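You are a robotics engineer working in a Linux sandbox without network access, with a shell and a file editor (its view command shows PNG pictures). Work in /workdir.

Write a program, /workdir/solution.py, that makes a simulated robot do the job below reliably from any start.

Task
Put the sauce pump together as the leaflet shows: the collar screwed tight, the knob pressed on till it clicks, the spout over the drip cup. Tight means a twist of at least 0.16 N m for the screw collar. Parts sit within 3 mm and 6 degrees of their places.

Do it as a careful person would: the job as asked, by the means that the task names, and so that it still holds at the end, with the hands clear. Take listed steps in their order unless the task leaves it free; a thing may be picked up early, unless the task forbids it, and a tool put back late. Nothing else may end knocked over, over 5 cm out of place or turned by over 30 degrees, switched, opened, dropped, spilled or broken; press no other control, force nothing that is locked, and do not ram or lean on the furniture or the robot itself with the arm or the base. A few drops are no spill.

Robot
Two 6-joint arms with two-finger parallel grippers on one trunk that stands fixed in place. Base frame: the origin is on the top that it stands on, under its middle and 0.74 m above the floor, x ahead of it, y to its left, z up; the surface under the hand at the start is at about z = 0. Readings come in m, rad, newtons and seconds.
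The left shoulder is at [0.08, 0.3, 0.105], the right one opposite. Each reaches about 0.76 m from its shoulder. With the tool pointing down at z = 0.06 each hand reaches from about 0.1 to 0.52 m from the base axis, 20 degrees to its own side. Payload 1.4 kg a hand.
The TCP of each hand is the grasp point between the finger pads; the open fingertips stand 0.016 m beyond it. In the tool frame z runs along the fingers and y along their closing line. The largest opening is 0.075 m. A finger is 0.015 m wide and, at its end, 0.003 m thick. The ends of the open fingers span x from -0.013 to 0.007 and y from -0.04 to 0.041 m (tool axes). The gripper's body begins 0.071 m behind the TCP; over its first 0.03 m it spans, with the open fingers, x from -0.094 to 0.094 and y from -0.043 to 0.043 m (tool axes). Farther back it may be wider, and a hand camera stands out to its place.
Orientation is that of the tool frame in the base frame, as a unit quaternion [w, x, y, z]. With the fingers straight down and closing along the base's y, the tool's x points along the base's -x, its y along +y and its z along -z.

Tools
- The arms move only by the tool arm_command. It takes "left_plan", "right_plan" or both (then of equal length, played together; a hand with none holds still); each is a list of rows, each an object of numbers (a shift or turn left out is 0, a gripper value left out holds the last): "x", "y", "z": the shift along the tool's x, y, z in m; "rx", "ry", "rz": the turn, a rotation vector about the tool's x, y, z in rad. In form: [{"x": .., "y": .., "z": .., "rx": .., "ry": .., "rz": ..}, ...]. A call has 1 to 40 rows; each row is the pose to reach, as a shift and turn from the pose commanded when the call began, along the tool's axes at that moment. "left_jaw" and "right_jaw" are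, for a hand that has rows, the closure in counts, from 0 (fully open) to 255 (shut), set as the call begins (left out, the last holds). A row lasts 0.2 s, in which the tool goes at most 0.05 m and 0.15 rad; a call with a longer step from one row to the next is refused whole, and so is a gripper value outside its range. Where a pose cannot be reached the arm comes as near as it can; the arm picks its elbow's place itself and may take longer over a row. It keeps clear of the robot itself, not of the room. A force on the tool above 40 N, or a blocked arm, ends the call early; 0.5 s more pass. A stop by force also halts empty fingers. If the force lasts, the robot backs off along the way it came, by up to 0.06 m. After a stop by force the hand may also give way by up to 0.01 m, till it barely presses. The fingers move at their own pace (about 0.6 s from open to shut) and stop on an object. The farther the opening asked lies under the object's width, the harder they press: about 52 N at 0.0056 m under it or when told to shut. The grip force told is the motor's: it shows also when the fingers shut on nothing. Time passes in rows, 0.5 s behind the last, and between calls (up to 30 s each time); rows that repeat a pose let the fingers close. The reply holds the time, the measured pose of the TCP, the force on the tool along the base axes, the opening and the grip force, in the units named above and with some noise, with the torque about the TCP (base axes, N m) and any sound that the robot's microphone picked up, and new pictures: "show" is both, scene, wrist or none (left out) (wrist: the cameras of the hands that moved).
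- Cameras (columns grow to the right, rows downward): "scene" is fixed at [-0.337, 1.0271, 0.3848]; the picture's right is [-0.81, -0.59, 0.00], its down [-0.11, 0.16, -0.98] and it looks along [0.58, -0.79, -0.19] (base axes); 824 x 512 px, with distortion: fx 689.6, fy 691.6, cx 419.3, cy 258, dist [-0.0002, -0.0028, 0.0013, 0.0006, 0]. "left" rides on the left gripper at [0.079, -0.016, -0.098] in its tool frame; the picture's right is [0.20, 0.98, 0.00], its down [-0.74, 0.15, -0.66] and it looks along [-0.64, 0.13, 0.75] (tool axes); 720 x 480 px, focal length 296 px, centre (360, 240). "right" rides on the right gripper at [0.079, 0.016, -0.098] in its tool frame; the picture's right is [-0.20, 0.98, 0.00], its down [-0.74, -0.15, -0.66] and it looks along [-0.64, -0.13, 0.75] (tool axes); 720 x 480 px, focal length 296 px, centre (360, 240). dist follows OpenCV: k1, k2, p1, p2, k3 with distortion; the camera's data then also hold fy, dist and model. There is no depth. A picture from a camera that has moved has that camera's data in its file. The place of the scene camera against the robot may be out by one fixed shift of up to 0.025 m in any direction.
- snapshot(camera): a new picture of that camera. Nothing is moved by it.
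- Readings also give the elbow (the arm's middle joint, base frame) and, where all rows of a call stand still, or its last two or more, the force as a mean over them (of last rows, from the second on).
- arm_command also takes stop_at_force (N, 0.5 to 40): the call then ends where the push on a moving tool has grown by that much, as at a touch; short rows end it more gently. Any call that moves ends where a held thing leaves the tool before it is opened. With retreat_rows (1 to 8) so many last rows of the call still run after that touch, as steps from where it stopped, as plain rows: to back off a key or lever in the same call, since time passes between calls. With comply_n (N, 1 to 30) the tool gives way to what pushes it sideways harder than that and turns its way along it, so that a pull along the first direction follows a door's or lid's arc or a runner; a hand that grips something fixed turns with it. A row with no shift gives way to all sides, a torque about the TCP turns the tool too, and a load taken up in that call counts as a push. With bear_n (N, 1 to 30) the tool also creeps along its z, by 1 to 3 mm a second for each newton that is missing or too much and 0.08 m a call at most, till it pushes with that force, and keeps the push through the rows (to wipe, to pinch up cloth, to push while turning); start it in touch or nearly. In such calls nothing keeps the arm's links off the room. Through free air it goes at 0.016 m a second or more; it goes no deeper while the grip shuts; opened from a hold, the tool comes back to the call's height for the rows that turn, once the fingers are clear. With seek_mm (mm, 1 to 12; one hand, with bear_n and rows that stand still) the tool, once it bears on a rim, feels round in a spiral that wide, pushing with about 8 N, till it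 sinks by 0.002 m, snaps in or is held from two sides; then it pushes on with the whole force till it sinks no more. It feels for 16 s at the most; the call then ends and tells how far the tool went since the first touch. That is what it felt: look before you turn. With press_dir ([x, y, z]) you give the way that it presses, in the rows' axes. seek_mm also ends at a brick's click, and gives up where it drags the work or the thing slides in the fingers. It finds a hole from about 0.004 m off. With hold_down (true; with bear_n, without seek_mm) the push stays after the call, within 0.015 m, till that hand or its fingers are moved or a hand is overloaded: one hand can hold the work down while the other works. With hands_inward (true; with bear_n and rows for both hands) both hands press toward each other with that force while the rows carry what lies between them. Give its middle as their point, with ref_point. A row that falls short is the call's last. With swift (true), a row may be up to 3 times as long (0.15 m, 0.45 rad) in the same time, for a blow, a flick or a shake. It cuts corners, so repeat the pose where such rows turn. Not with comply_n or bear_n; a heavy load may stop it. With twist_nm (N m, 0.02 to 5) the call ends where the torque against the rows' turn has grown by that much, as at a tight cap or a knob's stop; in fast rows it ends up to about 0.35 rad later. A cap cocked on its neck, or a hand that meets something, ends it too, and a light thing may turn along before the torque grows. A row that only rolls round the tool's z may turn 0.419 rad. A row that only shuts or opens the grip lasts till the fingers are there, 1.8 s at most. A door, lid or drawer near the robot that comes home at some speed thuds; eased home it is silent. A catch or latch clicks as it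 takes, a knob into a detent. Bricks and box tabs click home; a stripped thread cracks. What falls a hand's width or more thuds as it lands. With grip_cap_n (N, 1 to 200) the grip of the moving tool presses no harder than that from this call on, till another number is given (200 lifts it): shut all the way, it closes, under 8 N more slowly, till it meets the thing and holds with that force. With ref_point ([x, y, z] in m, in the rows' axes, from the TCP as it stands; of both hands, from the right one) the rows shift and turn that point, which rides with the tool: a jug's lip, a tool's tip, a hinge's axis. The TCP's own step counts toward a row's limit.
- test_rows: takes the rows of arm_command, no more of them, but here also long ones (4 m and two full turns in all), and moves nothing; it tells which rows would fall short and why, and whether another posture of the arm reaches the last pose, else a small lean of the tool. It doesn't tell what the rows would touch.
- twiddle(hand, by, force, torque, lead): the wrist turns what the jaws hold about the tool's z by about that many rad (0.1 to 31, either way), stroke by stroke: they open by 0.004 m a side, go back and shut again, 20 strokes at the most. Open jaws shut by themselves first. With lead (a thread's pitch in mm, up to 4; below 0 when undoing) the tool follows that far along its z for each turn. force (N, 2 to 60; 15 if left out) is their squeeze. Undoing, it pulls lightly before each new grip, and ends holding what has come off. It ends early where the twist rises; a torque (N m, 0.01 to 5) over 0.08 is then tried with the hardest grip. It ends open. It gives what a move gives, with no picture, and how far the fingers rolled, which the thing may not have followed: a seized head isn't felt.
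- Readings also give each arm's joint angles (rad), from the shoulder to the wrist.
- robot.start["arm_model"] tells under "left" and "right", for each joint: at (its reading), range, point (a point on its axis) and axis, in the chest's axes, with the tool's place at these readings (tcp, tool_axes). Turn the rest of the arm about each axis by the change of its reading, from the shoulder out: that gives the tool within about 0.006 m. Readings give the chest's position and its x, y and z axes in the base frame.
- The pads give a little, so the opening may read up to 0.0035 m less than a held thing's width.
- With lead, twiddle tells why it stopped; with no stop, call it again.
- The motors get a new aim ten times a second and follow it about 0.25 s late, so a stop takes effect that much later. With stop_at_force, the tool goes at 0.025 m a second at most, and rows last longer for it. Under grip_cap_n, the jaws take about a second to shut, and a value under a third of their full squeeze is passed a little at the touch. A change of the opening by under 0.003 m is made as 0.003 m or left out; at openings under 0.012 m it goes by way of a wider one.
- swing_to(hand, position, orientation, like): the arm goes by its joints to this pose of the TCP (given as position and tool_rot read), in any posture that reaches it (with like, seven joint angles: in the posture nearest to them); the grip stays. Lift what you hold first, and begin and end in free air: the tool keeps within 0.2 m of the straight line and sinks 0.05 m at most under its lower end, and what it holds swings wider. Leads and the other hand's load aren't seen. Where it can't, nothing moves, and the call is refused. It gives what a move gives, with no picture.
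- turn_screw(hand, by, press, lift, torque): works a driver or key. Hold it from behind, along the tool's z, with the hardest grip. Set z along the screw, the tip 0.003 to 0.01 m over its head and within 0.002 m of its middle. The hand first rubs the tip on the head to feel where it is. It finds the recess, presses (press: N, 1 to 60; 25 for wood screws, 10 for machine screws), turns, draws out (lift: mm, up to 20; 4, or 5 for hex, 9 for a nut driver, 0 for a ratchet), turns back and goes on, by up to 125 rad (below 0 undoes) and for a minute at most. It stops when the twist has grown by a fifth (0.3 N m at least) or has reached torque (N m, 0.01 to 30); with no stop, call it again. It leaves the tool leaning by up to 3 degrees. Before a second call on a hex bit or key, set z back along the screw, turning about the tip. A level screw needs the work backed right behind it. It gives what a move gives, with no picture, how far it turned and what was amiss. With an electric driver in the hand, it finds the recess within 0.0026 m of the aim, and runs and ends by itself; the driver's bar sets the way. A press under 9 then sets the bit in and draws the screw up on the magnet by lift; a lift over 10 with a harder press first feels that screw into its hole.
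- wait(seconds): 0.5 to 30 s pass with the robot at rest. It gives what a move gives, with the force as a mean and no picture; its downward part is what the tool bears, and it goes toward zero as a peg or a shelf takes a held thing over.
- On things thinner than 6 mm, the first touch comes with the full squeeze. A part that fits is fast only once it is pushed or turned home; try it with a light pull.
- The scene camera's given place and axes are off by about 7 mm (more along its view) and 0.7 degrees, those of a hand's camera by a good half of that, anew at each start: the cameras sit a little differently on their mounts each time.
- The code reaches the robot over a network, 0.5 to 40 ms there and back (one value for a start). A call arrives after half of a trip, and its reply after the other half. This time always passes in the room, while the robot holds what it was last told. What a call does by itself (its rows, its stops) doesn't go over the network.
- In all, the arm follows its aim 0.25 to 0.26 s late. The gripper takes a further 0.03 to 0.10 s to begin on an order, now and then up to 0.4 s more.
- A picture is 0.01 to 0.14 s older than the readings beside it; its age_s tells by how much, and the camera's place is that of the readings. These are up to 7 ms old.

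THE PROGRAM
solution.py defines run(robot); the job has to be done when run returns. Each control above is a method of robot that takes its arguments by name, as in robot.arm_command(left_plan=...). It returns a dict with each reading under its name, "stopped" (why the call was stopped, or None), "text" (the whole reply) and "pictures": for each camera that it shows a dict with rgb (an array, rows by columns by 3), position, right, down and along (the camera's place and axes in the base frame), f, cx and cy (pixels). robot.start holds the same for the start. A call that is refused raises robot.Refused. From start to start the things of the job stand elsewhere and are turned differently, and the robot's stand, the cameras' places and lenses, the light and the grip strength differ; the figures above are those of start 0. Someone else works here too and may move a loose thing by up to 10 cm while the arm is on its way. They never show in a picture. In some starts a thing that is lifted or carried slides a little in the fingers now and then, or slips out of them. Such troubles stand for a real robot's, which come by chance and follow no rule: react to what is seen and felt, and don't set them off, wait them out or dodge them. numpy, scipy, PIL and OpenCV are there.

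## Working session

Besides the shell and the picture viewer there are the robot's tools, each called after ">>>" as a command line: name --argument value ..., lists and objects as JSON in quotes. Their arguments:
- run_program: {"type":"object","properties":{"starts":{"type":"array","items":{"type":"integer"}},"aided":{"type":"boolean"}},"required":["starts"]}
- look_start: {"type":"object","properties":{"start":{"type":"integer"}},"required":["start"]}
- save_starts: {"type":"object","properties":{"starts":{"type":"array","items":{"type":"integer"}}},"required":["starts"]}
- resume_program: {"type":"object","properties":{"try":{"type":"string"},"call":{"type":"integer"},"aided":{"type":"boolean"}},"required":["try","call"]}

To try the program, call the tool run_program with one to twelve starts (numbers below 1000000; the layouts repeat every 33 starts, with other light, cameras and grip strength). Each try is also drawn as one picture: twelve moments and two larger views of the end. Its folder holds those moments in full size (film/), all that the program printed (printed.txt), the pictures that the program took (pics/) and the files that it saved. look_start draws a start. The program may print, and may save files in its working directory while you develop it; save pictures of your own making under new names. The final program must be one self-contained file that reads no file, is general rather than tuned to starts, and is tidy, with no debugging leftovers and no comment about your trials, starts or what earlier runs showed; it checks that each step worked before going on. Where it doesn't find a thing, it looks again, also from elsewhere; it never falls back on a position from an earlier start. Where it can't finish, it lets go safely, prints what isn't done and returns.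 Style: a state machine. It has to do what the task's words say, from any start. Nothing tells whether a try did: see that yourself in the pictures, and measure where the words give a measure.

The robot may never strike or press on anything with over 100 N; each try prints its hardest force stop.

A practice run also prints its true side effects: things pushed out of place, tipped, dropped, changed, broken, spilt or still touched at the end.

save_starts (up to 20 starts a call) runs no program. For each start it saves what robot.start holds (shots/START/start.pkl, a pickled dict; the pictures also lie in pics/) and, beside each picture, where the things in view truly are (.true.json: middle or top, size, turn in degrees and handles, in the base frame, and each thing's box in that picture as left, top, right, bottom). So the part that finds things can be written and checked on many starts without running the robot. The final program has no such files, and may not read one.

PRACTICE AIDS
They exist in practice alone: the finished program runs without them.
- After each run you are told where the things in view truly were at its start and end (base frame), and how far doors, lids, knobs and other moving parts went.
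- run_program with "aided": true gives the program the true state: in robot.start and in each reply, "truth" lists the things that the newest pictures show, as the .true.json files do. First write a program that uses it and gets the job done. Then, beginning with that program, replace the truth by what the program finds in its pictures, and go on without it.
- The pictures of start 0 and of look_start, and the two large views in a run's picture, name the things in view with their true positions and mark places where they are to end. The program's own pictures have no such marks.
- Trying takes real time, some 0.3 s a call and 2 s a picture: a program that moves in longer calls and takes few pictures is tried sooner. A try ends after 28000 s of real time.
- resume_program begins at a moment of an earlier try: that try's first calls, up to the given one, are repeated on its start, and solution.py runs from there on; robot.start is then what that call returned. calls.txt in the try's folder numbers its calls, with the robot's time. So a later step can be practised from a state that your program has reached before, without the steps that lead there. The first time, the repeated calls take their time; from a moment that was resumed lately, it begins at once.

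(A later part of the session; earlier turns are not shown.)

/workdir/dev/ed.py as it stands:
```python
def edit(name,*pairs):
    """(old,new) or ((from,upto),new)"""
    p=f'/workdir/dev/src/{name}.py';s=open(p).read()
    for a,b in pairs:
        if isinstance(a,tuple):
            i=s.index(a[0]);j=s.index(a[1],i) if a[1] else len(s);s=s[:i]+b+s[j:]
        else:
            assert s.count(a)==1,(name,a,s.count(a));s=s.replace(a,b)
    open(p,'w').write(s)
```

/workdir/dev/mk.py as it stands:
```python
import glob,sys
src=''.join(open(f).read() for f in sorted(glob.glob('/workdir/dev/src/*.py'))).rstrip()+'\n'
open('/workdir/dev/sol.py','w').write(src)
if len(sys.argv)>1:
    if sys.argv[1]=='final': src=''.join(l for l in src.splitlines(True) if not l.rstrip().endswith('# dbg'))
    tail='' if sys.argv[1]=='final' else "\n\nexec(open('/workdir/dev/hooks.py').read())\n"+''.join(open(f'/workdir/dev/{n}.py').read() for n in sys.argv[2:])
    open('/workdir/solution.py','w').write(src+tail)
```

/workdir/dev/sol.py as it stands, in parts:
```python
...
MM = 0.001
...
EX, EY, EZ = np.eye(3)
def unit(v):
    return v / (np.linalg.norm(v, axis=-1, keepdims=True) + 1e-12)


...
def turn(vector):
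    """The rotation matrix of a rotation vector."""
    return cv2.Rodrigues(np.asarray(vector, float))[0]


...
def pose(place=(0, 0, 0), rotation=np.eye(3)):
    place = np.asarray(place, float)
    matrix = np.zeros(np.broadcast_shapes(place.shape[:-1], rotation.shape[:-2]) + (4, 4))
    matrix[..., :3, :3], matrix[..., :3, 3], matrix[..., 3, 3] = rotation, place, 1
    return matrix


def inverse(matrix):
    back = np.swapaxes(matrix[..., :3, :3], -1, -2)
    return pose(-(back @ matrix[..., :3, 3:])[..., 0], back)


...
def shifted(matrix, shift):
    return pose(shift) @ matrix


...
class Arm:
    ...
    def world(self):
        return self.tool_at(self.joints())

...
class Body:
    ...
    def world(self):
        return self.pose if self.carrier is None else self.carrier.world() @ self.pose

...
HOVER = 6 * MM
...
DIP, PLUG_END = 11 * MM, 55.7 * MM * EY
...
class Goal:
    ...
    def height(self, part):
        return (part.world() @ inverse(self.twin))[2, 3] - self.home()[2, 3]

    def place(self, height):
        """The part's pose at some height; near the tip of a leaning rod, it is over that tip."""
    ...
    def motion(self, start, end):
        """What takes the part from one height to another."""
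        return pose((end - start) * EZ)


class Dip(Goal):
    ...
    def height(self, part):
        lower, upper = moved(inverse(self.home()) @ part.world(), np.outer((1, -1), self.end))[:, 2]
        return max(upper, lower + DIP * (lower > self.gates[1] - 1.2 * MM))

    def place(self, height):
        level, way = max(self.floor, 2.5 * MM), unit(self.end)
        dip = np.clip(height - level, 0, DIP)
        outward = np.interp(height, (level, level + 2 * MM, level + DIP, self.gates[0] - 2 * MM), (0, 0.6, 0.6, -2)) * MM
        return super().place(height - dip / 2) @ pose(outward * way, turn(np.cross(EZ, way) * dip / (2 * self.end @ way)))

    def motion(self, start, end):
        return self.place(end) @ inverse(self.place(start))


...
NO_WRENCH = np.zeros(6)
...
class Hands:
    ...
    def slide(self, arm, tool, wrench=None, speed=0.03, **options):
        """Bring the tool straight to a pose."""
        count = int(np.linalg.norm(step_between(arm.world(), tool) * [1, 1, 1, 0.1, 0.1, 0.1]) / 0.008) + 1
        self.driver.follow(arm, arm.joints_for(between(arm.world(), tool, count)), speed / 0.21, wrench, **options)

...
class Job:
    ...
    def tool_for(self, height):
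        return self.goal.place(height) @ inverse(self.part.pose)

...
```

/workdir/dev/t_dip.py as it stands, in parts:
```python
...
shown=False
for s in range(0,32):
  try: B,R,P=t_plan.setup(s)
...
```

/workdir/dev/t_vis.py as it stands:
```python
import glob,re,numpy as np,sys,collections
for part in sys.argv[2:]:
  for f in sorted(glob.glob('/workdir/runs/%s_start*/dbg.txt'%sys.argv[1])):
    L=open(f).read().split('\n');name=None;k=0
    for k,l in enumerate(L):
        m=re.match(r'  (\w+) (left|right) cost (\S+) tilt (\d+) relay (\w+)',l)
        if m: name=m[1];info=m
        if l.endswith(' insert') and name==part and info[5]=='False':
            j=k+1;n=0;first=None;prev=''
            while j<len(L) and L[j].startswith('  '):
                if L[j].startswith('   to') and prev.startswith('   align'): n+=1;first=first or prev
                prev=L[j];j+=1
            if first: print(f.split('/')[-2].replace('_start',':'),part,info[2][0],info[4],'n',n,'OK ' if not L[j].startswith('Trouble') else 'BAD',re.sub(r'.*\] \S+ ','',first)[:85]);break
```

>>> run_program --starts '[141,144,99,102,106,107,109,112]'

```text
start 141: the program ran to its end; ended at 1533 s after 973 calls; force stops 0; side effects: none; picture: runs/033_start141/film.png
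truly, at the start (base frame, m): pump base middle [0.229, -0.3, 0.019], turned -91.0 degrees; sauce jar middle [0.264, 0.051, 0.05], turned 157.0 degrees; drip cup middle [0.027, -0.132, 0.01], turned 127.0 degrees; pump lid middle [0.289, -0.112, 0.007], turned -82.0 degrees; pump barrel middle [0.164, -0.169, 0.052], turned 107.0 degrees; valve ball middle [0.134, -0.393, 0.008], turned 68.0 degrees; pump spring middle [0.19, -0.594, 0.031], turned 34.0 degrees; pump plunger middle [0.261, -0.567, 0.043], turned -162.0 degrees; portion ring middle [0.375, -0.379, 0.007], turned 156.0 degrees; pump spout middle [0.349, -0.611, 0.077], turned -84.0 degrees; screw collar middle [0.169, -0.45, 0.009], turned -5.0 degrees; pump knob middle [0.114, -0.679, 0.014], turned 59.0 degrees; leaflet middle [0.522, -0.361, 0.133], turned -89.0 degrees; drying holder middle [0.359, -0.535, 0.029], turned -84.0 degrees
truly, at the end (base frame, m): pump base middle [0.229, -0.3, 0.019], turned -91.0 degrees; sauce jar middle [0.26, -0.3, 0.063], turned 89.0 degrees; drip cup middle [0.164, -0.298, 0.023], turned -91.0 degrees; pump lid middle [0.261, -0.3, 0.112], turned -92.0 degrees; pump barrel middle [0.283, -0.301, 0.085], turned 86.0 degrees; pump plunger middle [0.283, -0.301, 0.143], turned 166.0 degrees; portion ring middle [0.283, -0.301, 0.152], turned 130.0 degrees; pump spout middle [0.2, -0.299, 0.103], turned -92.0 degrees; screw collar middle [0.283, -0.301, 0.136], turned 8.0 degrees; pump knob middle [0.283, -0.301, 0.187], turned 132.0 degrees; drying holder middle [0.357, -0.533, 0.029], turned -84.0 degrees; leaflet middle [0.523, -0.361, 0.133], turned -89.0 degrees
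carry cup: stopped in row 5 (right hand): the held thing left the tool; the commanded pose is now the measured one | carry cup: it has slipped out of the fingers | approach barrel: it is turned otherwise than it seemed | carry spring: stopped in row 6 (right hand): the held thing left the tool; the commanded pose is now the measured one | carry plunger: stopped in row 8 (right hand): the held thing left the tool; the commanded pose is now the measured one | approach plunger: the ring is not where it was | choose spout: no hand can bring it in | The pump is put together. (cpu 184 s, 331 MB, 973 calls)

start 144: the program ran to its end; ended at 1204 s after 753 calls; force stops 0; side effects: none; picture: runs/033_start144/film.png
truly, at the start (base frame, m): pump base middle [0.23, 0.158, 0.019], turned 70.0 degrees; sauce jar middle [0.359, 0.417, 0.05], turned 58.0 degrees; drip cup middle [0.229, 0.331, 0.01], turned -108.0 degrees; pump lid middle [0.156, 0.459, 0.007], turned -140.0 degrees; pump barrel middle [0.355, 0.526, 0.052], turned 159.0 degrees; valve ball middle [0.246, -0.133, 0.008], turned -72.0 degrees; pump spring middle [0.158, -0.096, 0.031], turned -168.0 degrees; pump plunger middle [0.366, -0.199, 0.043], turned -118.0 degrees; portion ring middle [0.138, -0.185, 0.007], turned -129.0 degrees; pump spout middle [0.364, -0.139, 0.077], turned -74.0 degrees; screw collar middle [0.409, 0.181, 0.009], turned -19.0 degrees; pump knob middle [0.222, -0.045, 0.014], turned -172.0 degrees; leaflet middle [0.584, 0.123, 0.133], turned -93.0 degrees; drying holder middle [0.361, -0.062, 0.029], turned -74.0 degrees
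truly, at the end (base frame, m): pump base middle [0.23, 0.157, 0.019], turned 70.0 degrees; sauce jar middle [0.203, 0.168, 0.063], turned 70.0 degrees; drip cup middle [0.293, 0.135, 0.023], turned -110.0 degrees; pump lid middle [0.203, 0.168, 0.112], turned 71.0 degrees; pump barrel middle [0.183, 0.175, 0.085], turned 71.0 degrees; pump plunger middle [0.183, 0.176, 0.143], turned -139.0 degrees; portion ring middle [0.183, 0.176, 0.152], turned -62.0 degrees; pump spout middle [0.261, 0.149, 0.103], turned 72.0 degrees; screw collar middle [0.183, 0.175, 0.136], turned -35.0 degrees; pump knob middle [0.183, 0.176, 0.187], turned -143.0 degrees; drying holder middle [0.359, -0.062, 0.029], turned -75.0 degrees; leaflet middle [0.584, 0.123, 0.133], turned -93.0 degrees
The pump is put together. (cpu 104 s, 338 MB, 753 calls)

start 99: the program ran to its end; ended at 1689 s after 1060 calls; force stops 0; side effects: none; picture: runs/033_start99/film.png
truly, at the start (base frame, m): pump base middle [0.373, 0.062, 0.019], turned 89.0 degrees; sauce jar middle [0.244, 0.39, 0.05], turned 114.0 degrees; drip cup middle [0.136, 0.144, 0.01], turned 177.0 degrees; pump lid middle [0.505, 0.354, 0.007], turned -67.0 degrees; pump barrel middle [0.31, 0.194, 0.052], turned -157.0 degrees; valve ball middle [0.466, 0.178, 0.008], turned 24.0 degrees; pump spring middle [0.337, -0.064, 0.011], turned -95.0 degrees; pump plunger middle [0.289, -0.184, 0.043], turned -37.0 degrees; portion ring middle [0.445, -0.342, 0.007], turned -112.0 degrees; pump spout middle [0.394, -0.232, 0.077], turned -88.0 degrees; screw collar middle [0.257, -0.35, 0.009], turned 33.0 degrees; pump knob middle [0.127, -0.161, 0.014], turned -63.0 degrees; drying holder middle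 [0.41, -0.156, 0.029], turned -88.0 degrees; leaflet middle [0.607, 0.042, 0.133], turned -90.0 degrees
truly, at the end (base frame, m): pump base middle [0.373, 0.062, 0.019], turned 89.0 degrees; sauce jar middle [0.343, 0.062, 0.063], turned 88.0 degrees; drip cup middle [0.439, 0.059, 0.023], turned -91.0 degrees; pump lid middle [0.342, 0.063, 0.112], turned 88.0 degrees; pump barrel middle [0.32, 0.064, 0.085], turned 176.0 degrees; pump plunger middle [0.32, 0.064, 0.142], turned -1.0 degrees; portion ring middle [0.32, 0.064, 0.152], turned -55.0 degrees; pump spout middle [0.403, 0.062, 0.103], turned 88.0 degrees; screw collar middle [0.32, 0.064, 0.136], turned 118.0 degrees; pump knob middle [0.32, 0.064, 0.187], turned 27.0 degrees; drying holder middle [0.407, -0.158, 0.029], turned -90.0 degrees
insert spring: it seems to have slid in the fingers | insert spring: it does not go in | insert spring: it seems to have slid in the fingers | The pump is put together. (cpu 146 s, 318 MB, 1060 calls)

start 102: the program ran to its end; ended at 1108 s after 697 calls; force stops 0; side effects: none; picture: runs/033_start102/film.png
truly, at the start (base frame, m): pump base middle [0.335, 0.111, 0.019], turned -83.0 degrees; sauce jar middle [0.367, 0.55, 0.05], turned -100.0 degrees; drip cup middle [0.222, 0.369, 0.01], turned -110.0 degrees; pump lid middle [0.343, 0.36, 0.007], turned 5.0 degrees; pump barrel middle [0.105, 0.451, 0.052], turned -161.0 degrees; valve ball middle [0.467, 0.011, 0.008], turned 36.0 degrees; pump spring middle [0.268, -0.196, 0.031], turned 54.0 degrees; pump plunger middle [0.3, -0.051, 0.043], turned -165.0 degrees; portion ring middle [0.119, 0.168, 0.007], turned 18.0 degrees; pump spout middle [0.375, -0.151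, 0.077], turned -86.0 degrees; screw collar middle [0.164, -0.11, 0.009], turned 139.0 degrees; pump knob middle [0.435, -0.255, 0.014], turned -2.0 degrees; drying holder middle [0.388, -0.075, 0.029], turned -86.0 degrees; leaflet middle [0.6, 0.126, 0.133], turned -91.0 degrees
truly, at the end (base frame, m): pump base middle [0.335, 0.111, 0.019], turned -83.0 degrees; sauce jar middle [0.365, 0.115, 0.063], turned -84.0 degrees; drip cup middle [0.27, 0.104, 0.023], turned -83.0 degrees; pump lid middle [0.366, 0.115, 0.112], turned -85.0 degrees; pump barrel middle [0.388, 0.117, 0.085], turned 93.0 degrees; pump plunger middle [0.387, 0.118, 0.143], turned -133.0 degrees; portion ring middle [0.388, 0.117, 0.152], turned -164.0 degrees; pump spout middle [0.305, 0.11, 0.103], turned -84.0 degrees; screw collar middle [0.388, 0.117, 0.136], turned -171.0 degrees; pump knob middle [0.387, 0.118, 0.187], turned 47.0 degrees; drying holder middle [0.385, -0.076, 0.029], turned -88.0 degrees; leaflet middle [0.6, 0.126, 0.133], turned -91.0 degrees
The pump is put together. (cpu 100 s, 322 MB, 697 calls)

start 106: the program ran to its end; ended at 1378 s after 891 calls; force stops 0; side effects: none; picture: runs/033_start106/film.png
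truly, at the start (base frame, m): pump base middle [0.307, 0.278, 0.019], turned -91.0 degrees; sauce jar middle [0.395, 0.6, 0.05], turned -10.0 degrees; drip cup middle [0.2, 0.424, 0.01], turned 141.0 degrees; pump lid middle [0.332, 0.455, 0.007], turned -64.0 degrees; pump barrel middle [0.252, 0.564, 0.052], turned -168.0 degrees; pump plunger middle [0.135, 0.012, 0.043], turned 146.0 degrees; pump spout middle [0.407, -0.059, 0.077], turned -58.0 degrees; screw collar middle [0.156, 0.331, 0.009], turned -9.0 degrees; pump knob middle [0.106, -0.075, 0.014], turned -36.0 degrees; drying holder middle [0.383, 0.014, 0.029], turned -58.0 degrees
truly, at the end (base frame, m): pump base middle [0.307, 0.278, 0.019], turned -91.0 degrees; sauce jar middle [0.338, 0.277, 0.063], turned -92.0 degrees; drip cup middle [0.242, 0.28, 0.023], turned 89.0 degrees; pump lid middle [0.339, 0.277, 0.112], turned -93.0 degrees; pump barrel middle [0.361, 0.276, 0.085], turned 175.0 degrees; pump plunger middle [0.361, 0.276, 0.143], turned -88.0 degrees; portion ring middle [0.361, 0.276, 0.152], turned 90.0 degrees; pump spout middle [0.278, 0.28, 0.103], turned -94.0 degrees; screw collar middle [0.361, 0.276, 0.136], turned 131.0 degrees; pump knob middle [0.361, 0.276, 0.187], turned 81.0 degrees; drying holder middle [0.381, 0.015, 0.029], turned -58.0 degrees
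insert cup: it seems to have slid in the fingers | carry barrel: stopped in row 7 (left hand): the held thing left the tool; the commanded pose is now the measured one | approach spring: the collar is not where it was | insert spring: it seems to have slid in the fingers | carry plunger: stopped in row 7 (left hand): the held thing left the tool; the commanded pose is now the measured one | carry plunger: it seems to have slid in the fingers | check plunger: it does not sit right | lift plunger: it seems to have slid in the fingers | The pump is put together. (cpu 154 s, 336 MB, 891 calls)

start 107: the program ran to its end; ended at 1119 s after 700 calls; force stops 0; side effects: none; picture: runs/033_start107/film.png
truly, at the start (base frame, m): pump base middle [0.254, -0.028, 0.019], turned -6.0 degrees; sauce jar middle [0.326, 0.411, 0.05], turned -23.0 degrees; drip cup middle [0.098, 0.136, 0.01], turned -49.0 degrees; pump lid middle [0.404, 0.206, 0.007], turned 100.0 degrees; pump barrel middle [0.289, 0.215, 0.052], turned 100.0 degrees; valve ball middle [0.327, -0.345, 0.008], turned -6.0 degrees; pump spring middle [0.239, -0.382, 0.031], turned -82.0 degrees; pump plunger middle [0.301, -0.283, 0.043], turned -49.0 degrees; portion ring middle [0.413, -0.359, 0.007], turned -170.0 degrees; pump spout middle [0.412, -0.229, 0.077], turned -113.0 degrees; screw collar middle [0.105, -0.134, 0.009], turned 141.0 degrees; pump knob middle [0.232, -0.239, 0.014], turned -58.0 degrees; drying holder middle [0.433, -0.165, 0.029], turned -93.0 degrees; leaflet middle [0.588, -0.023, 0.133], turned -90.0 degrees
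truly, at the end (base frame, m): pump base middle [0.254, -0.028, 0.019], turned -6.0 degrees; sauce jar middle [0.257, 0.003, 0.063], turned 174.0 degrees; drip cup middle [0.248, -0.093, 0.023], turned -6.0 degrees; pump lid middle [0.257, 0.002, 0.112], turned -7.0 degrees; pump barrel middle [0.26, 0.024, 0.085], turned 80.0 degrees; pump plunger middle [0.26, 0.024, 0.143], turned 0.0 degrees; portion ring middle [0.26, 0.025, 0.152], turned -89.0 degrees; pump spout middle [0.249, -0.058, 0.103], turned -8.0 degrees; screw collar middle [0.26, 0.024, 0.136], turned 165.0 degrees; pump knob middle [0.26, 0.024, 0.187], turned 9.0 degrees; drying holder middle [0.431, -0.166, 0.029], turned -94.0 degrees
The pump is put together. (cpu 107 s, 315 MB, 700 calls)

start 109: the program ran to its end; ended at 1215 s after 760 calls; force stops 0; side effects: none; picture: runs/033_start109/film.png
truly, at the start (base frame, m): pump base middle [0.342, 0.039, 0.019], turned 88.0 degrees; sauce jar middle [0.378, 0.386, 0.05], turned -114.0 degrees; drip cup middle [0.166, 0.113, 0.01], turned -132.0 degrees; pump lid middle [0.399, 0.233, 0.007], turned -94.0 degrees; pump barrel middle [0.225, 0.257, 0.052], turned 118.0 degrees; valve ball middle [0.464, 0.165, 0.008], turned 14.0 degrees; pump spring middle [0.42, 0.135, 0.031], turned -14.0 degrees; pump plunger middle [0.519, -0.239, 0.043], turned 122.0 degrees; portion ring middle [0.398, -0.38, 0.007], turned -154.0 degrees; pump spout middle [0.379, -0.292, 0.077], turned -94.0 degrees; screw collar middle [0.135, -0.235, 0.009], turned -93.0 degrees; pump knob middle [0.178, -0.098, 0.014], turned -76.0 degrees; drying holder middle [0.401, -0.218, 0.029], turned -92.0 degrees; leaflet middle [0.602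, 0.073, 0.133], turned -89.0 degrees
truly, at the end (base frame, m): pump base middle [0.342, 0.039, 0.019], turned 88.0 degrees; sauce jar middle [0.312, 0.04, 0.063], turned -93.0 degrees; drip cup middle [0.408, 0.037, 0.023], turned -92.0 degrees; pump lid middle [0.312, 0.04, 0.112], turned 86.0 degrees; pump barrel middle [0.29, 0.042, 0.085], turned 84.0 degrees; pump plunger middle [0.29, 0.042, 0.143], turned 177.0 degrees; portion ring middle [0.29, 0.042, 0.152], turned -172.0 degrees; pump spout middle [0.373, 0.036, 0.103], turned 86.0 degrees; screw collar middle [0.29, 0.042, 0.136], turned 66.0 degrees; pump knob middle [0.29, 0.042, 0.187], turned -50.0 degrees; drying holder middle [0.397, -0.218, 0.029], turned -94.0 degrees; leaflet middle [0.602, 0.073, 0.133], turned -89.0 degrees
The pump is put together. (cpu 111 s, 332 MB, 760 calls)

start 112: the program ran to its end; ended at 1777 s after 1056 calls; force stops 0; side effects: none; picture: runs/033_start112/film.png
truly, at the start (base frame, m): pump base middle [0.334, 0.144, 0.019], turned -83.0 degrees; sauce jar middle [0.472, 0.486, 0.05], turned -63.0 degrees; drip cup middle [0.26, 0.262, 0.01], turned -163.0 degrees; pump lid middle [0.363, 0.347, 0.007], turned -164.0 degrees; pump barrel middle [0.26, 0.514, 0.052], turned 11.0 degrees; valve ball middle [0.457, -0.049, 0.008], turned 76.0 degrees; pump spring middle [0.433, 0.043, 0.031], turned 45.0 degrees; pump plunger middle [0.229, -0.036, 0.043], turned 157.0 degrees; portion ring middle [0.167, 0.174, 0.007], turned 73.0 degrees; pump spout middle [0.362, -0.178, 0.077], turned -77.0 degrees; screw collar middle [0.356, -0.248, 0.009], turned -69.0 degrees; pump knob middle [0.084, -0.08, 0.014], turned -36.0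 degrees; drying holder middle [0.363, -0.101, 0.029], turned -77.0 degrees; leaflet middle [0.579, 0.107, 0.133], turned -90.0 degrees
truly, at the end (base frame, m): pump base middle [0.334, 0.144, 0.019], turned -83.0 degrees; sauce jar middle [0.364, 0.148, 0.063], turned -83.0 degrees; drip cup middle [0.269, 0.137, 0.023], turned -83.0 degrees; pump lid middle [0.365, 0.148, 0.112], turned -83.0 degrees; pump barrel middle [0.387, 0.151, 0.085], turned -86.0 degrees; pump plunger middle [0.388, 0.151, 0.143], turned -172.0 degrees; portion ring middle [0.387, 0.151, 0.152], turned 65.0 degrees; pump spout middle [0.305, 0.14, 0.103], turned -82.0 degrees; screw collar middle [0.387, 0.151, 0.136], turned -55.0 degrees; pump knob middle [0.388, 0.151, 0.187], turned -45.0 degrees; drying holder middle [0.361, -0.099, 0.029], turned -78.0 degrees
insert lid: it does not go in | insert collar: it does not go in | approach knob: the knob is not where it was | The pump is put together. (cpu 160 s, 335 MB, 1056 calls)
```

```bash
cd /workdir/runs; for d in 033_start*; do echo "== $d"; grep -a "peek\| deg, z\|press .*snap\|press .*click" $d/dbg.txt | awk '/peek/{print substr($0,1,110)} / deg, z/{l=$0} /press/{p=$0} END{print substr(l,1,130); print substr(p,1,140)}'; done; ls 033_start141; cat 033_start141/printed.txt | tail -3 | cut -c1-300
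```

```text
== 033_start102
   peek {'red': 0.3, 'yellow': 0.0, 'teal': 0.0, 'black': 0.7, 'grey': 0.0, 'pale': 0.0} bas0.76/171 lid0.76/2
   peek {'red': 0.07, 'yellow': 0.0, 'teal': 0.0, 'black': 0.87, 'grey': 0.05, 'pale': 0.01} bas0.65/130 lid0.
   1085 deg, z -0.0 [0.03 0.06 0.09 0.05 0.11 0.02 0.13 0.21 0.2  0.28 0.32 0.35 0.38] col0.37/101 bas0.79/49 hol0.43/289 lid0.68/
   press 22 z -3.8 [-3.12  1.99] [  0.14   1.3  -59.84] [ 0.65 -0.69 19.52] snap
== 033_start106
   peek {'red': 0.31, 'yellow': 0.0, 'teal': 0.0, 'black': 0.69, 'grey': 0.0, 'pale': 0.0} bas0.56/176 lid0.68
   peek {'red': 0.1, 'yellow': 0.0, 'teal': 0.0, 'black': 0.85, 'grey': 0.05, 'pale': 0.0} bas0.73/152 lid0.68
   1088 deg, z -0.2 [0.06 0.08 0.07 0.03 0.08 0.04 0.01 0.03 0.   0.04 0.08 0.04 0.08 0.01 0.08 0.06 0.1  0.07 0.1  0.05 0.09 0.09
   press 14 z -1.1 [-1.49  0.78] [-0.3  -1.18  0.49] [ 0.24 -0.19 16.11] snap
== 033_start107
   peek {'red': 0.35, 'yellow': 0.0, 'teal': 0.0, 'black': 0.65, 'grey': 0.0, 'pale': 0.0} bas0.61/218 lid0.73
   peek {'red': 0.09, 'yellow': 0.0, 'teal': 0.0, 'black': 0.78, 'grey': 0.1, 'pale': 0.02} bas0.42/244 lid0.6
   1088 deg, z 0.0 [0.19 0.24 0.22 0.29 0.33 0.34] col0.19/101 bas0.48/184 jar0.74/54 lid0.35/323 bar0.29/88 plu0.32/62 cup0.85/13
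   press 14 z -2.7 [-2.27 -0.94] [-0.03 -0.57  0.17] [-0.48 -0.92 15.91] snap
== 033_start109
   peek {'red': 0.28, 'yellow': 0.0, 'teal': 0.0, 'black': 0.72, 'grey': 0.0, 'pale': 0.0} bas0.67/218 lid0.69
   peek {'red': 0.09, 'yellow': 0.0, 'teal': 0.0, 'black': 0.82, 'grey': 0.07, 'pale': 0.02} bas0.49/223 lid0.
   1092 deg, z -0.5 [0.05 0.07 0.1  0.01 0.07 0.09 0.07 0.1  0.08 0.15 0.2  0.18 0.2  0.26 0.29 0.28 0.33 0.31 0.62] col0.20/106 b
   press 16 z -1.9 [-1.02  2.47] [-0.67  0.06  0.15] [ 0.06 -0.87 17.44] snap
== 033_start112
   peek {'red': 0.23, 'yellow': 0.0, 'teal': 0.0, 'black': 0.77, 'grey': 0.0, 'pale': 0.0} bas0.78/120 lid0.74
   peek {'red': 0.05, 'yellow': 0.0, 'teal': 0.0, 'black': 0.89, 'grey': 0.05, 'pale': 0.0} bas0.60/157 lid0.7
   1089 deg, z -0.6 [0.07 0.09 0.08 0.07 0.05 0.11 0.06 0.03 0.08 0.11 0.06 0.18 0.17 0.24 0.27 0.31 0.31 0.3  0.33 0.43] col0.23/
   press 18 z -2.6 [-2.35  2.77] [0.2  0.12 0.79] [-1.61  0.46 16.17] snap
== 033_start141
   peek {'red': 0.24, 'yellow': 0.0, 'teal': 0.0, 'black': 0.76, 'grey': 0.0, 'pale': 0.0} bas0.66/219 lid0.68
   peek {'red': 0.12, 'yellow': 0.0, 'teal': 0.0, 'black': 0.82, 'grey': 0.05, 'pale': 0.02} bas0.71/112 hol0.
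   1083 deg, z -0.2 [0.04 0.02 0.17 0.17 0.27 0.29 0.3  0.35 0.32] col0.22/106 bas0.26/115 hol0.41/60 jar0.60/71 lid0.55/329 bar0.
   press 12 z -3.7 [0.22 1.38] [ 0.17 -0.87 -0.83] [-1.4  -0.35 18.29] snap
== 033_start144
   peek {'red': 0.33, 'yellow': 0.0, 'teal': 0.0, 'black': 0.67, 'grey': 0.0, 'pale': 0.0} bas0.37/226 lid0.48
   peek {'red': 0.01, 'yellow': 0.0, 'teal': 0.0, 'black': 0.91, 'grey': 0.08, 'pale': 0.0} bas0.31/283 lid0.5
   1086 deg, z 0.9 [0.03 0.08 0.07 0.06 0.05 0.06 0.08 0.09 0.06 0.15 0.19 0.2  0.29 0.27 0.27 0.33 0.36] col0.15/108 bas0.37/335 
   press 22 z -5.3 [-1.28  4.62] [  2.24   0.13 105.25] [-0.05  1.41 20.25] snap
== 033_start99
   peek {'red': 0.38, 'yellow': 0.0, 'teal': 0.0, 'black': 0.62, 'grey': 0.0, 'pale': 0.0} bas0.56/212 lid0.66
   peek {'red': 0.1, 'yellow': 0.0, 'teal': 0.0, 'black': 0.85, 'grey': 0.05, 'pale': 0.01} bas0.65/186 lid0.6
   1089 deg, z -0.3 [0.08 0.08 0.11 0.07 0.04 0.07 0.08 0.05 0.16 0.16 0.21 0.22 0.28 0.3  0.34 0.32 0.46] col0.24/105 bas0.40/437
   press 18 z -2.5 [-3.46  1.41] [-0.04 -0.16 -0.08] [-0.11  0.17 18.65] snap
calls.txt
dbg.txt
film
film.png
log.pkl
looks.pkl
pics
printed.txt
solution.py
states.pkl
carry cup: stopped in row 5 (right hand): the held thing left the tool; the commanded pose is now the measured one | carry cup: it has slipped out of the fingers | approach barrel: it is turned otherwise than it seemed | carry spring: stopped in row 6 (right hand): the held thing left the tool; the 
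```

```bash
cd /workdir/dev; python t_vis.py '033' lid barrel spring plunger collar ring knob spout | cut -c1-36 | awk '{k=$2; a[k]=a[k] " | " substr($1,5) " " $3 $4 " n" $6 " " $7} END{for(k in a) print k a[k]}'; cd ../runs/033_start112; awk '/lid (left|right) cost/{p=1} /The lid is in place/{p=0} p' dbg.txt | cut -c1-130 | head -120
```

```text
barrel | 102 l23 n1 OK | 106 l35 n1 OK | 107 l22 n1 OK | 109 l30 n1 OK | 112 l23 n1 OK | 141 r23 n1 OK | 144 l30 n1 OK | 99 l23 n1 OK
lid | 102 l15 n1 OK | 106 l8 n1 OK | 107 l8 n1 OK | 109 l15 n1 OK | 112 l15 n8 BAD | 141 r15 n2 OK | 144 l15 n2 OK | 99 l15 n1 OK
ring | 102 l30 n1 OK | 106 l22 n1 OK | 107 r23 n1 OK | 109 r30 n1 OK | 112 l23 n1 OK | 141 r30 n1 OK | 144 l30 n1 OK | 99 r30 n4 OK
spout | 102 r43 n1 OK | 106 l54 n1 OK | 107 r31 n1 OK | 109 r33 n1 OK | 112 l48 n1 OK | 141 r31 n1 OK | 144 r53 n1 OK | 99 r47 n1 OK
plunger | 102 l23 n1 OK | 106 r26 n2 OK | 107 r23 n1 OK | 109 r23 n1 OK | 112 l23 n1 OK | 141 r37 n2 OK | 144 r37 n1 OK | 99 l30 n1 OK
knob | 102 r45 n1 OK | 106 l23 n1 OK | 107 r30 n1 OK | 109 l23 n1 OK | 112 l23 n4 OK | 141 r30 n1 OK | 144 l38 n1 OK | 99 l23 n1 OK
spring | 102 l38 n1 OK | 106 l15 n1 OK | 107 r23 n1 OK | 109 l15 n1 OK | 112 l23 n1 OK | 141 r37 n1 OK | 144 l22 n1 OK | 99 l45 n1 BAD
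collar | 102 l23 n1 OK | 106 l30 n1 OK | 107 l22 n1 OK | 109 r37 n1 OK | 112 r45 n1 BAD | 141 r23 n1 OK | 144 l30 n1 OK | 99 r30 n1 OK
  lid left cost 1.4 tilt 15 relay False
211 #152 approach
   align [-0.07  0.13 -0.73] 0.3 lid0.61/411
220 #159 grasp
   at grip [ 0.34 -0.85 -0.11] bas0.30/175 lid0.56/458 cup0.46/12 rin0.72/21
   shut at [ 0.34 -0.85 -0.11]
   opening 57.1 of 58.0 38.6
225 #162 lift
   held [ 0.15  0.94  0.58  0.31 -0.52 -0.24] lid0.56/348 bas0.30/251 hold 0.75/0.75
227 #164 carry
233 #168 insert
   align [-0.37 -0.35 -0.54] 0.2 lid0.50/407 bas0.75/78 jar0.61/119 spr0.35/80 hold 0.63/0.63
   to 20.5: 21.4 [ 0.92 -0.42] [-0.07 -0.16 -0.08] 0.3 N
   to 17.4: 19.3 [ 1.55 -1.04] [-0.18 -0.3  -0.1 ] -0.1 N
   to 15.3: 18.4 [ 1.12 -2.53] [-0.81 -0.36  0.14] 4.1 N
   to 14.4: 16.0 [ 1.97 -3.57] [-1.39  0.18  0.5 ] 1.8 N
   seen 15.6 lid0.41/406 bas0.59/104 jar0.63/110 spr0.42/82
   to 14.0: 16.0 [ 1.45 -2.07] [-0.7   0.82  0.11] 0.9 N
   to 12.0: 18.4 [-0.57 -2.21] [-0.96  2.37  0.08] 0.3 N
   to 9.5: 19.3 [ 0.27 -3.38] [-1.99  6.32  0.4 ] 3.5 N
   to 15.3: 20.2 [-0.46 -4.96] [-2.44  7.91  0.33] 6.8 N
   to 28.0: 23.9 [ 0.19 -5.24] [-2.45  7.91  0.44] -3.0 N
   align [-1.33  0.11 -0.38] 2.1 lid0.47/413 bas0.73/76 jar0.61/117 spr0.39/80 hold 0.61/0.61
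   align [ 0.28 -0.47  0.3 ] 0.9 lid0.49/414 bas0.76/80 jar0.59/117 spr0.35/77 hold 0.61/0.61
   to 20.5: 21.9 [ 1.71 -1.14] [-0.21 -0.99 -0.01] -0.0 N
   to 17.9: 19.5 [ 1.66 -1.33] [-0.21 -1.   -0.01] 3.0 N
   to 15.5: 18.3 [ 2.02 -3.52] [-0.8  -1.05  0.  ] -1.3 N
   to 14.3: 15.7 [ 4.39 -5.19] [-1.48 -0.43  0.36] 2.0 N
   seen 15.3 lid0.43/406 bas0.51/109 jar0.20/125 spr0.35/83
   to 14.0: 18.0 [ 0.29 -2.44] [-0.62  0.59  0.3 ] 4.1 N
   to 12.0: 17.8 [ 0.24 -2.33] [-0.69  1.95 -0.1 ] 2.0 N
   to 9.5: 19.1 [-0.01 -1.58] [-1.02  6.33  0.13] 5.5 N
   to 15.1: 20.0 [-0.05 -1.57] [-1.21  7.58  0.12] 8.5 N
   to 28.0: 24.5 [ 0.63 -1.62] [-1.1   7.71  0.14] -3.7 N
   align [ 0.59 -0.05 -0.65] 1.5 lid0.47/383 bas0.74/78 jar0.59/116 spr0.40/75 hold 0.61/0.61
   align [ 1.23 -0.5   0.17] 0.7 lid0.47/358 bas0.73/80 jar0.59/116 spr0.48/83 hold 0.60/0.61
   align [-0.    0.32 -0.64] 0.4 lid0.49/383 bas0.73/85 jar0.59/115 spr0.46/85 hold 0.62/0.62
   to 20.5: 20.0 [-0.33  0.2 ] [-0.15 -0.38 -0.06] -0.2 N
   to 16.0: 16.7 [-1.52 -0.03] [-0.16 -0.39 -0.06] -0.2 N
   seen 16.7 lid0.51/380 bas0.67/108 hol0.60/24 jar0.69/108 spr0.43/86
   to 14.0: 14.3 [0.11 0.39] [0.03 0.08 0.1 ] -3.4 N
   to 12.0: 12.5 [0.08 0.43] [-0.1   0.24  0.14] -2.5 N
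   to 9.5: 9.6 [0.35 0.28] [-0.04  0.48  0.28] -3.4 N
   to 5.6: 18.2 [-0.63 -0.05] [-0.84  5.31  0.6 ] 0.2 N
   to 14.2: 6.3 [ 0.99 -0.29] [-0.11  0.81  0.52] 5.3 N
   to 4.0: 6.6 [1.72 0.09] [-0.18  1.57  0.64] -0.6 N
   to 4.0: 18.0 [ 0.15 -0.19] [-0.95  6.68  0.74] 0.8 N
   to 28.0: 28.5 [ 0.28 -0.5 ] [-0.82  6.8   0.65] -3.8 N
   align [-0.03  0.51 -1.13] 1.9 lid0.47/388 bas0.71/93 jar0.65/109 spr0.38/81 hold 0.61/0.61
   align [ 0.6  -0.47  0.31] 0.7 lid0.49/393 bas0.67/103 hol0.64/21 jar0.62/109 spr0.41/79 hold 0.62/0.63
   align [ 0.25 -0.82 -0.02] 0.2 lid0.47/387 bas0.66/104 hol0.53/28 jar0.59/115 spr0.45/83 hold 0.61/0.61
   to 20.5: 19.8 [-0.53 -1.19] [ 0.05 -0.01 -0.04] -0.1 N
   to 15.8: 16.0 [-0.16 -1.42] [ 0.05 -0.12 -0.03] -0.4 N
   seen 16.1 lid0.45/390 bas0.60/144 hol0.53/67 jar0.74/73 spr0.42/82
   to 14.0: 15.1 [0.38 0.12] [0.17 0.21 0.26] -3.3 N
   to 12.0: 11.9 [-0.03  1.22] [-0.01 -0.1   0.31] -3.5 N
   to 9.5: 10.4 [0.02 1.67] [-0.02  0.41  0.44] -3.2 N
   to 6.4: 7.9 [-0.07  2.28] [-0.12  0.85  0.69] -2.6 N
   to 4.0: 18.4 [-2.5   2.11] [-0.51  5.89  0.73] 1.0 N
   to 14.4: 18.0 [-3.27  2.14] [-0.49  6.13  0.52] 4.0 N
   to 28.0: 28.5 [-3.75  3.13] [-0.18  6.51  0.59] -3.4 N
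   align [ 0.34 -0.08  0.14] 0.6 lid0.48/388 bas0.60/111 jar0.63/111 spr0.34/85 hold 0.61/0.61
   to 20.5: 20.3 [0.79 0.05] [ 0.03 -0.58 -0.01] 0.3 N
   to 16.3: 18.6 [ 0.11 -0.93] [-0.19 -0.94  0.07] 4.9 N
   to 14.6: 17.6 [-0.34 -2.69] [-0.65 -1.1   0.12] -0.7 N
   to 13.6: 15.2 [ 0.41 -3.41] [-0.83 -0.62  0.46] 2.9 N
   seen 18.4 lid0.41/388 bas0.47/190 hol0.65/18 jar0.55/83 spr0.35/85
   to 14.0: 13.5 [ 0.86 -1.6 ] [-0.54 -0.34  0.11] 4.2 N
   to 12.0: 13.5 [ 0.55 -1.59] [-0.74  0.76  0.06] 3.8 N
   to 9.5: 18.1 [-1.86 -1.17] [-0.95  3.9   0.47] -2.6 N
   to 14.1: 9.3 [ 0.21 -1.16] [-0.4   0.73  0.46] 7.5 N
   to 5.3: 19.4 [-0.8  -1.05] [-1.21  5.38  0.59] 2.1 N
   to 15.4: 18.6 [-2.19 -2.01] [-1.66  5.36  0.5 ] 4.2 N
   to 28.0: 27.3 [-3.08 -2.29] [-1.53  5.5   0.41] -3.2 N
   align [-0.13  0.33 -1.73] 0.2 lid0.47/417 bas0.74/81 hol0.52/24 jar0.61/116 spr0.46/82 hold 0.59/0.59
   to 20.5: 22.3 [ 0.32 -0.02] [-0.16 -0.26 -0.03] -0.1 N
   to 18.3: 19.0 [ 0.99 -0.09] [-0.05 -0.37 -0.01] -0.0 N
   to 15.0: 14.6 [-0.19  0.2 ] [0.15 0.07 0.14] -3.2 N
   seen 14.6 lid0.45/373 bas0.64/111 hol0.60/64 jar0.72/92 spr0.40/86
   to 14.0: 13.6 [0.08 1.72] [0.3  0.31 0.22] -1.6 N
   to 12.0: 13.1 [0.04 0.7 ] [0.1  0.47 0.23] -3.3 N
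   to 9.5: 10.2 [-0.15  1.02] [0.15 0.86 0.26] -3.4 N
   to 6.2: 19.0 [-2.46  1.86] [-0.14  6.    0.43] -2.0 N
   to 15.0: 18.2 [-2.89  1.85] [-0.02  6.12  0.35] 8.6 N
   to 28.0: 28.2 [-2.71  2.91] [0.1  6.13 0.38] -1.5 N
   align [-0.08  0.73  0.35] 0.7 lid0.47/356 bas0.76/72 jar0.61/117 spr0.38/78 hold 0.60/0.61
   align [-0.19  0.15 -0.39] 0.1 lid0.49/356 bas0.78/76 hol0.54/28 jar0.61/117 spr0.44/78 hold 0.61/0.61
   to 20.5: 20.4 [0.05 0.18] [-0.02 -0.    0.18] -0.1 N
   to 16.4: 18.8 [-0.41 -0.02] [-0.23 -0.36  0.13] 4.5 N
   to 14.8: 18.1 [-0.87 -0.86] [-0.2  -0.48  0.02] 1.4 N
   to 14.1: 14.8 [-0.73 -0.39] [ 0.05 -0.28 -0.06] -0.8 N
   seen 14.1 lid0.26/402 bas0.66/105 hol0.56/64 jar0.68/111 spr0.39/77
   to 14.0: 13.6 [-0.62  0.5 ] [0.26 0.09 0.06] -0.2 N
   to 12.0: 12.4 [-0.02  0.15] [0.2  0.06 0.1 ] -2.5 N
   to 9.5: 10.0 [ 0.19 -0.05] [0.43 0.22 0.24] -2.1 N
   to 6.0: 18.4 [-0.18 -0.99] [0.21 4.56 0.39] 0.5 N
   to 14.4: 18.0 [-0.13 -1.39] [0.22 4.68 0.28] 2.5 N
   to 28.0: 28.0 [-0.13 -0.83] [0.42 4.82 0.43] -3.4 N
   align [ 0.26  0.35 -0.52] 1.5 lid0.45/351 bas0.65/94 jar0.60/120 spr0.33/86 hold 0.58/0.58
   align [-0.06 -0.13 -0.18] 0.2 lid0.49/352 bas0.60/94 jar0.62/119 spr0.38/85 hold 0.61/0.61
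   to 20.5: 21.0 [-0.36 -1.13] [-0.11  0.02  0.05] -0.2 N
   to 17.0: 18.3 [-0.4 -1.4] [-0.11  0.02  0.06] 2.9 N
   to 14.3: 15.8 [-0.15 -2.13] [-0.3   0.34  0.27] 3.1 N
   seen 18.1 lid0.30/377 bas0.49/144 jar0.70/91 spr0.39/92
   to 14.0: 17.4 [-0.73 -1.46] [-0.33  0.11  0.03] 0.3 N
   to 12.0: 13.1 [ 1.72 -1.49] [-0.44  0.78 -0.01] 1.7 N
   to 9.5: 18.4 [-0.05 -2.13] [-1.2   5.11  0.17] 1.5 N
   to 14.4: 19.5 [ 0.63 -4.28] [-1.78  6.33  0.2 ] 5.4 N
   to 28.0: 24.5 [-1.43 -3.81] [-1.46  6.83  0.16] -0.3 N
Trouble in 'insert' with the lid: it does not go in
520 #296 take_up
   examined 0.72/0.73 [-0.58  0.04  0.25 -0.12  0.85 -0.05]
531 #307 resume
531 #307 carry
536 #310 insert
   align [-1.6  -0.31 -0.55] 0.2 lid0.43/349 bas0.27/322 jar0.59/51 hold 0.49/0.50
   align [-0.18 -0.55 -0.26] 0.1 lid0.36/392 bas0.26/316 jar0.61/53 hold 0.44/0.44
   to 1.5: 1.1 [ 0.1  -0.71] [ 0.12 -0.13  0.02] 2.8 N
   to -2.9: 0.2 [-0.01 -0.12] [ 0.33 -0.12  0.18] 11.7 N
   seen 0.4 lid0.47/402 bas0.28/306 jar0.64/47
```

```bash
cd /workdir/dev; export OMP_NUM_THREADS=1; cat > x.py <<'E'
from ed import edit
edit('i_planner',
(('''    def motion(self, start, end):
        """What takes''','''class Dip'''),'''    def onward(self, part, height):
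        """The part's pose when it has gone straight on to some height."""
        return shifted(part.world(), (height - self.height(part)) * EZ)


'''),
(('''        level, way = max(self.floor, 2.5 * MM), unit(self.end)''','''class Planner'''),'''        deepest, way = 2.5 * MM, unit(self.end)
        dip = np.clip(min(height - deepest, 2 * (height - self.floor)), 0, DIP)
        outward = np.interp(height, (deepest, self.gates[1], deepest + DIP, self.gates[0] - 2 * MM), (0, 0.6, 0.6, -2)) * MM
        return super().place(height - dip / 2) @ pose(outward * way, turn(np.cross(EZ, way) * dip / (2 * self.end @ way)))

    def onward(self, part, height):
        return super().onward(part, height) if min(height, self.height(part)) > DIP + 2.5 * MM else self.place(height)


'''))
edit('k_job',
(('''        arm, aim = self.arm, height - self.lag''','''        except Stopped as stop'''),'''        arm, aim = self.arm, self.goal.onward(self.part, height) if straight else self.goal.place(height)
        try:
            self.hands.slide(arm, shifted(aim, -self.lag * EZ) @ inverse(self.part.pose), NO_WRENCH, speed, stop_at_force=15)
'''),
('''        return self.tool_for(self.goal.gates[0] + HOVER)
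''','''        return self.goal.place(self.goal.gates[0] + HOVER) @ inverse(self.part.pose)
'''),
('''    def tool_for(self, height):
        return self.goal.place(height) @ inverse(self.part.pose)

''',''))
E
python x.py; python mk.py; grep -n "tool_for\|\.motion" src/*.py; sed -i 's/for s in range(0,32)/for s in (1,)/' t_dip.py; python t_dip.py | head -15
cd ../runs/033_start112; awk '/collar (left|right) cost/{p=1} /screw/{p=0} p' dbg.txt | cut -c1-140 | awk 'NR<40 || /^[0-9T]/ || /cost/' | head -70
```

```text
1  jar l 0.7 y-20 t8 lid l 1.6 y-3 t15 Dip 0.005 [0.1  0.1  0.1  0.13] [ 0.96  0.33  1.4   1.36  1.71 -1.96]
25 25.01 [  0.    53.43  14.01   0.   -57.43  24.99]
19 19.01 [  0.    53.43   8.01   0.   -57.43  18.99]
17 16.99 [  0.    53.43   6.01   0.   -57.43  16.99]
15 14.99 [ -0.    54.91   4.01   0.   -55.94  14.99]
14 13.99 [  0.    55.66   3.01   0.   -55.2   13.99]
12 11.99 [  0.    56.1    2.51   0.   -54.9   11.99]
9.5 9.5 [  0.    56.19   2.5    0.   -54.99   9.5 ]
8 8.0 [  0.    56.23   2.5    0.   -55.03   8.  ]
6 6.0 [ -0.    56.07   4.    -0.   -55.31   6.  ]
5 5.0 [  0.    55.97   5.    -0.   -55.43   5.  ]
3.5 3.5 [ -0.    55.81   3.5   -0.   -55.59   3.5 ]
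2 2.0 [  0.   55.7   2.   -0.  -55.7   2. ]
0 0.0 [  0.   55.7   0.   -0.  -55.7   0. ]
[0.39 0.05 0.25] [[0.39 0.03 0.12]] [0.34 0.02 0.1 ]
  collar right cost 4.5 tilt 45 relay False
840 #508 approach
   align [-0.48  1.3  -1.16] 0.3 hol0.59/272 spo0.48/124 col0.53/142
852 #515 grasp
   at grip [-0.31 -0.92  1.88] hol0.50/194 spo0.51/48 col0.43/137
   at grip [-0.2  -0.24  0.07] hol0.53/200 spo0.48/52 col0.49/137
   shut at [-0.2  -0.24  0.07]
   opening 40.6 of 42.0 45.0
858 #520 lift
   held [-0.86 -0.46  1.2  -0.23  0.19  2.97] col0.52/108 hol0.50/256 spo0.40/97 hold 0.54/0.56
860 #522 carry
870 #528 insert
   align [ 1.28 -1.47  3.37] 0.4 col0.50/106 jar0.78/18 lid0.45/102 bar0.36/223 plu0.48/81 hold 0.54/0.54
   align [-0.46  0.61 -4.17] 0.6 col0.38/108 jar0.72/24 lid0.44/130 bar0.30/251 plu0.54/70 hold 0.46/0.46
   align [-1.27  0.05 -2.35] 0.7 col0.41/110 jar0.74/24 lid0.44/120 bar0.29/247 plu0.56/72 hold 0.47/0.48
   align [ 0.04 -1.    0.33] 0.4 col0.45/111 jar0.75/22 lid0.45/111 bar0.33/234 plu0.57/75 hold 0.50/0.50
   to 59.6: 59.2 [ 0.11 -0.53] [-0.06 -0.22 -0.35] 0.9 N
   to 55.2: 55.8 [0.23 0.94] [-0.05 -0.23 -0.33] 0.6 N
   seen 55.1 col0.42/109 jar0.70/27 lid0.44/127 bar0.34/245 plu0.53/63
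   to 51.1: 53.4 [0.63 2.05] [ 0.02 -0.23 -0.06] 0.4 N
   to 49.4: 52.6 [0.55 2.81] [ 0.17 -0.29 -0.02] 0.1 N
   to 48.6: 49.4 [0.85 3.56] [ 0.2  -0.24 -0.15] 0.5 N
   to 51.4: 53.5 [-0.62  0.91] [ 0.27 -0.09 -0.09] -4.5 N
   to 49.4: 48.7 [0.5  1.28] [ 0.15 -0.23  0.01] 0.6 N
   to 46.9: 49.0 [0.54 2.77] [ 0.38 -0.28  0.23] 0.2 N
   to 45.0: 49.5 [2.9  6.63] [ 1.27 -0.9   0.19] 2.2 N
   to 54.4: 57.0 [2.84 6.59] [ 1.66 -1.12  0.18] -5.1 N
   to 51.4: 51.7 [0.33 2.13] [0.44 0.04 0.17] -4.5 N
   to 49.4: 52.1 [-1.05  1.69] [ 0.49 -0.1  -0.12] -1.9 N
   to 46.9: 50.0 [0.51 4.72] [ 1.21 -0.51  0.02] -4.2 N
   to 46.0: 49.3 [3.   8.76] [ 2.41 -1.26  0.06] 0.4 N
   to 54.4: 55.0 [ 3.66 10.44] [ 2.76 -1.39  0.07] -3.0 N
   to 51.4: 50.7 [0.77 1.02] [ 0.41 -0.55 -0.05] -4.8 N
   to 49.4: 49.8 [0.31 2.62] [ 0.58 -0.21  0.05] 0.9 N
   to 46.9: 49.4 [0.65 3.87] [ 0.85 -0.25  0.16] 0.4 N
   to 45.4: 50.0 [2.56 7.35] [ 2.03 -1.01  0.19] -1.5 N
   to 54.4: 56.8 [2.41 7.93] [ 2.26 -1.07  0.39] -4.9 N
   to 51.4: 52.8 [1.29 1.43] [ 0.56 -0.29 -0.01] 0.0 N
   to 49.4: 50.5 [0.65 0.24] [ 0.05 -0.24 -0.26] 0.4 N
Trouble in 'insert' with the collar: it does not go in
985 #591 take_up
996 #602 resume
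996 #602 carry
1000 #605 insert
1039 #627 release
1044 #630 check
1044 #631 resume
1044 #631 choose
  collar left cost 1.5 tilt 15 relay False
1044 #631 approach
1054 #639 grasp
```

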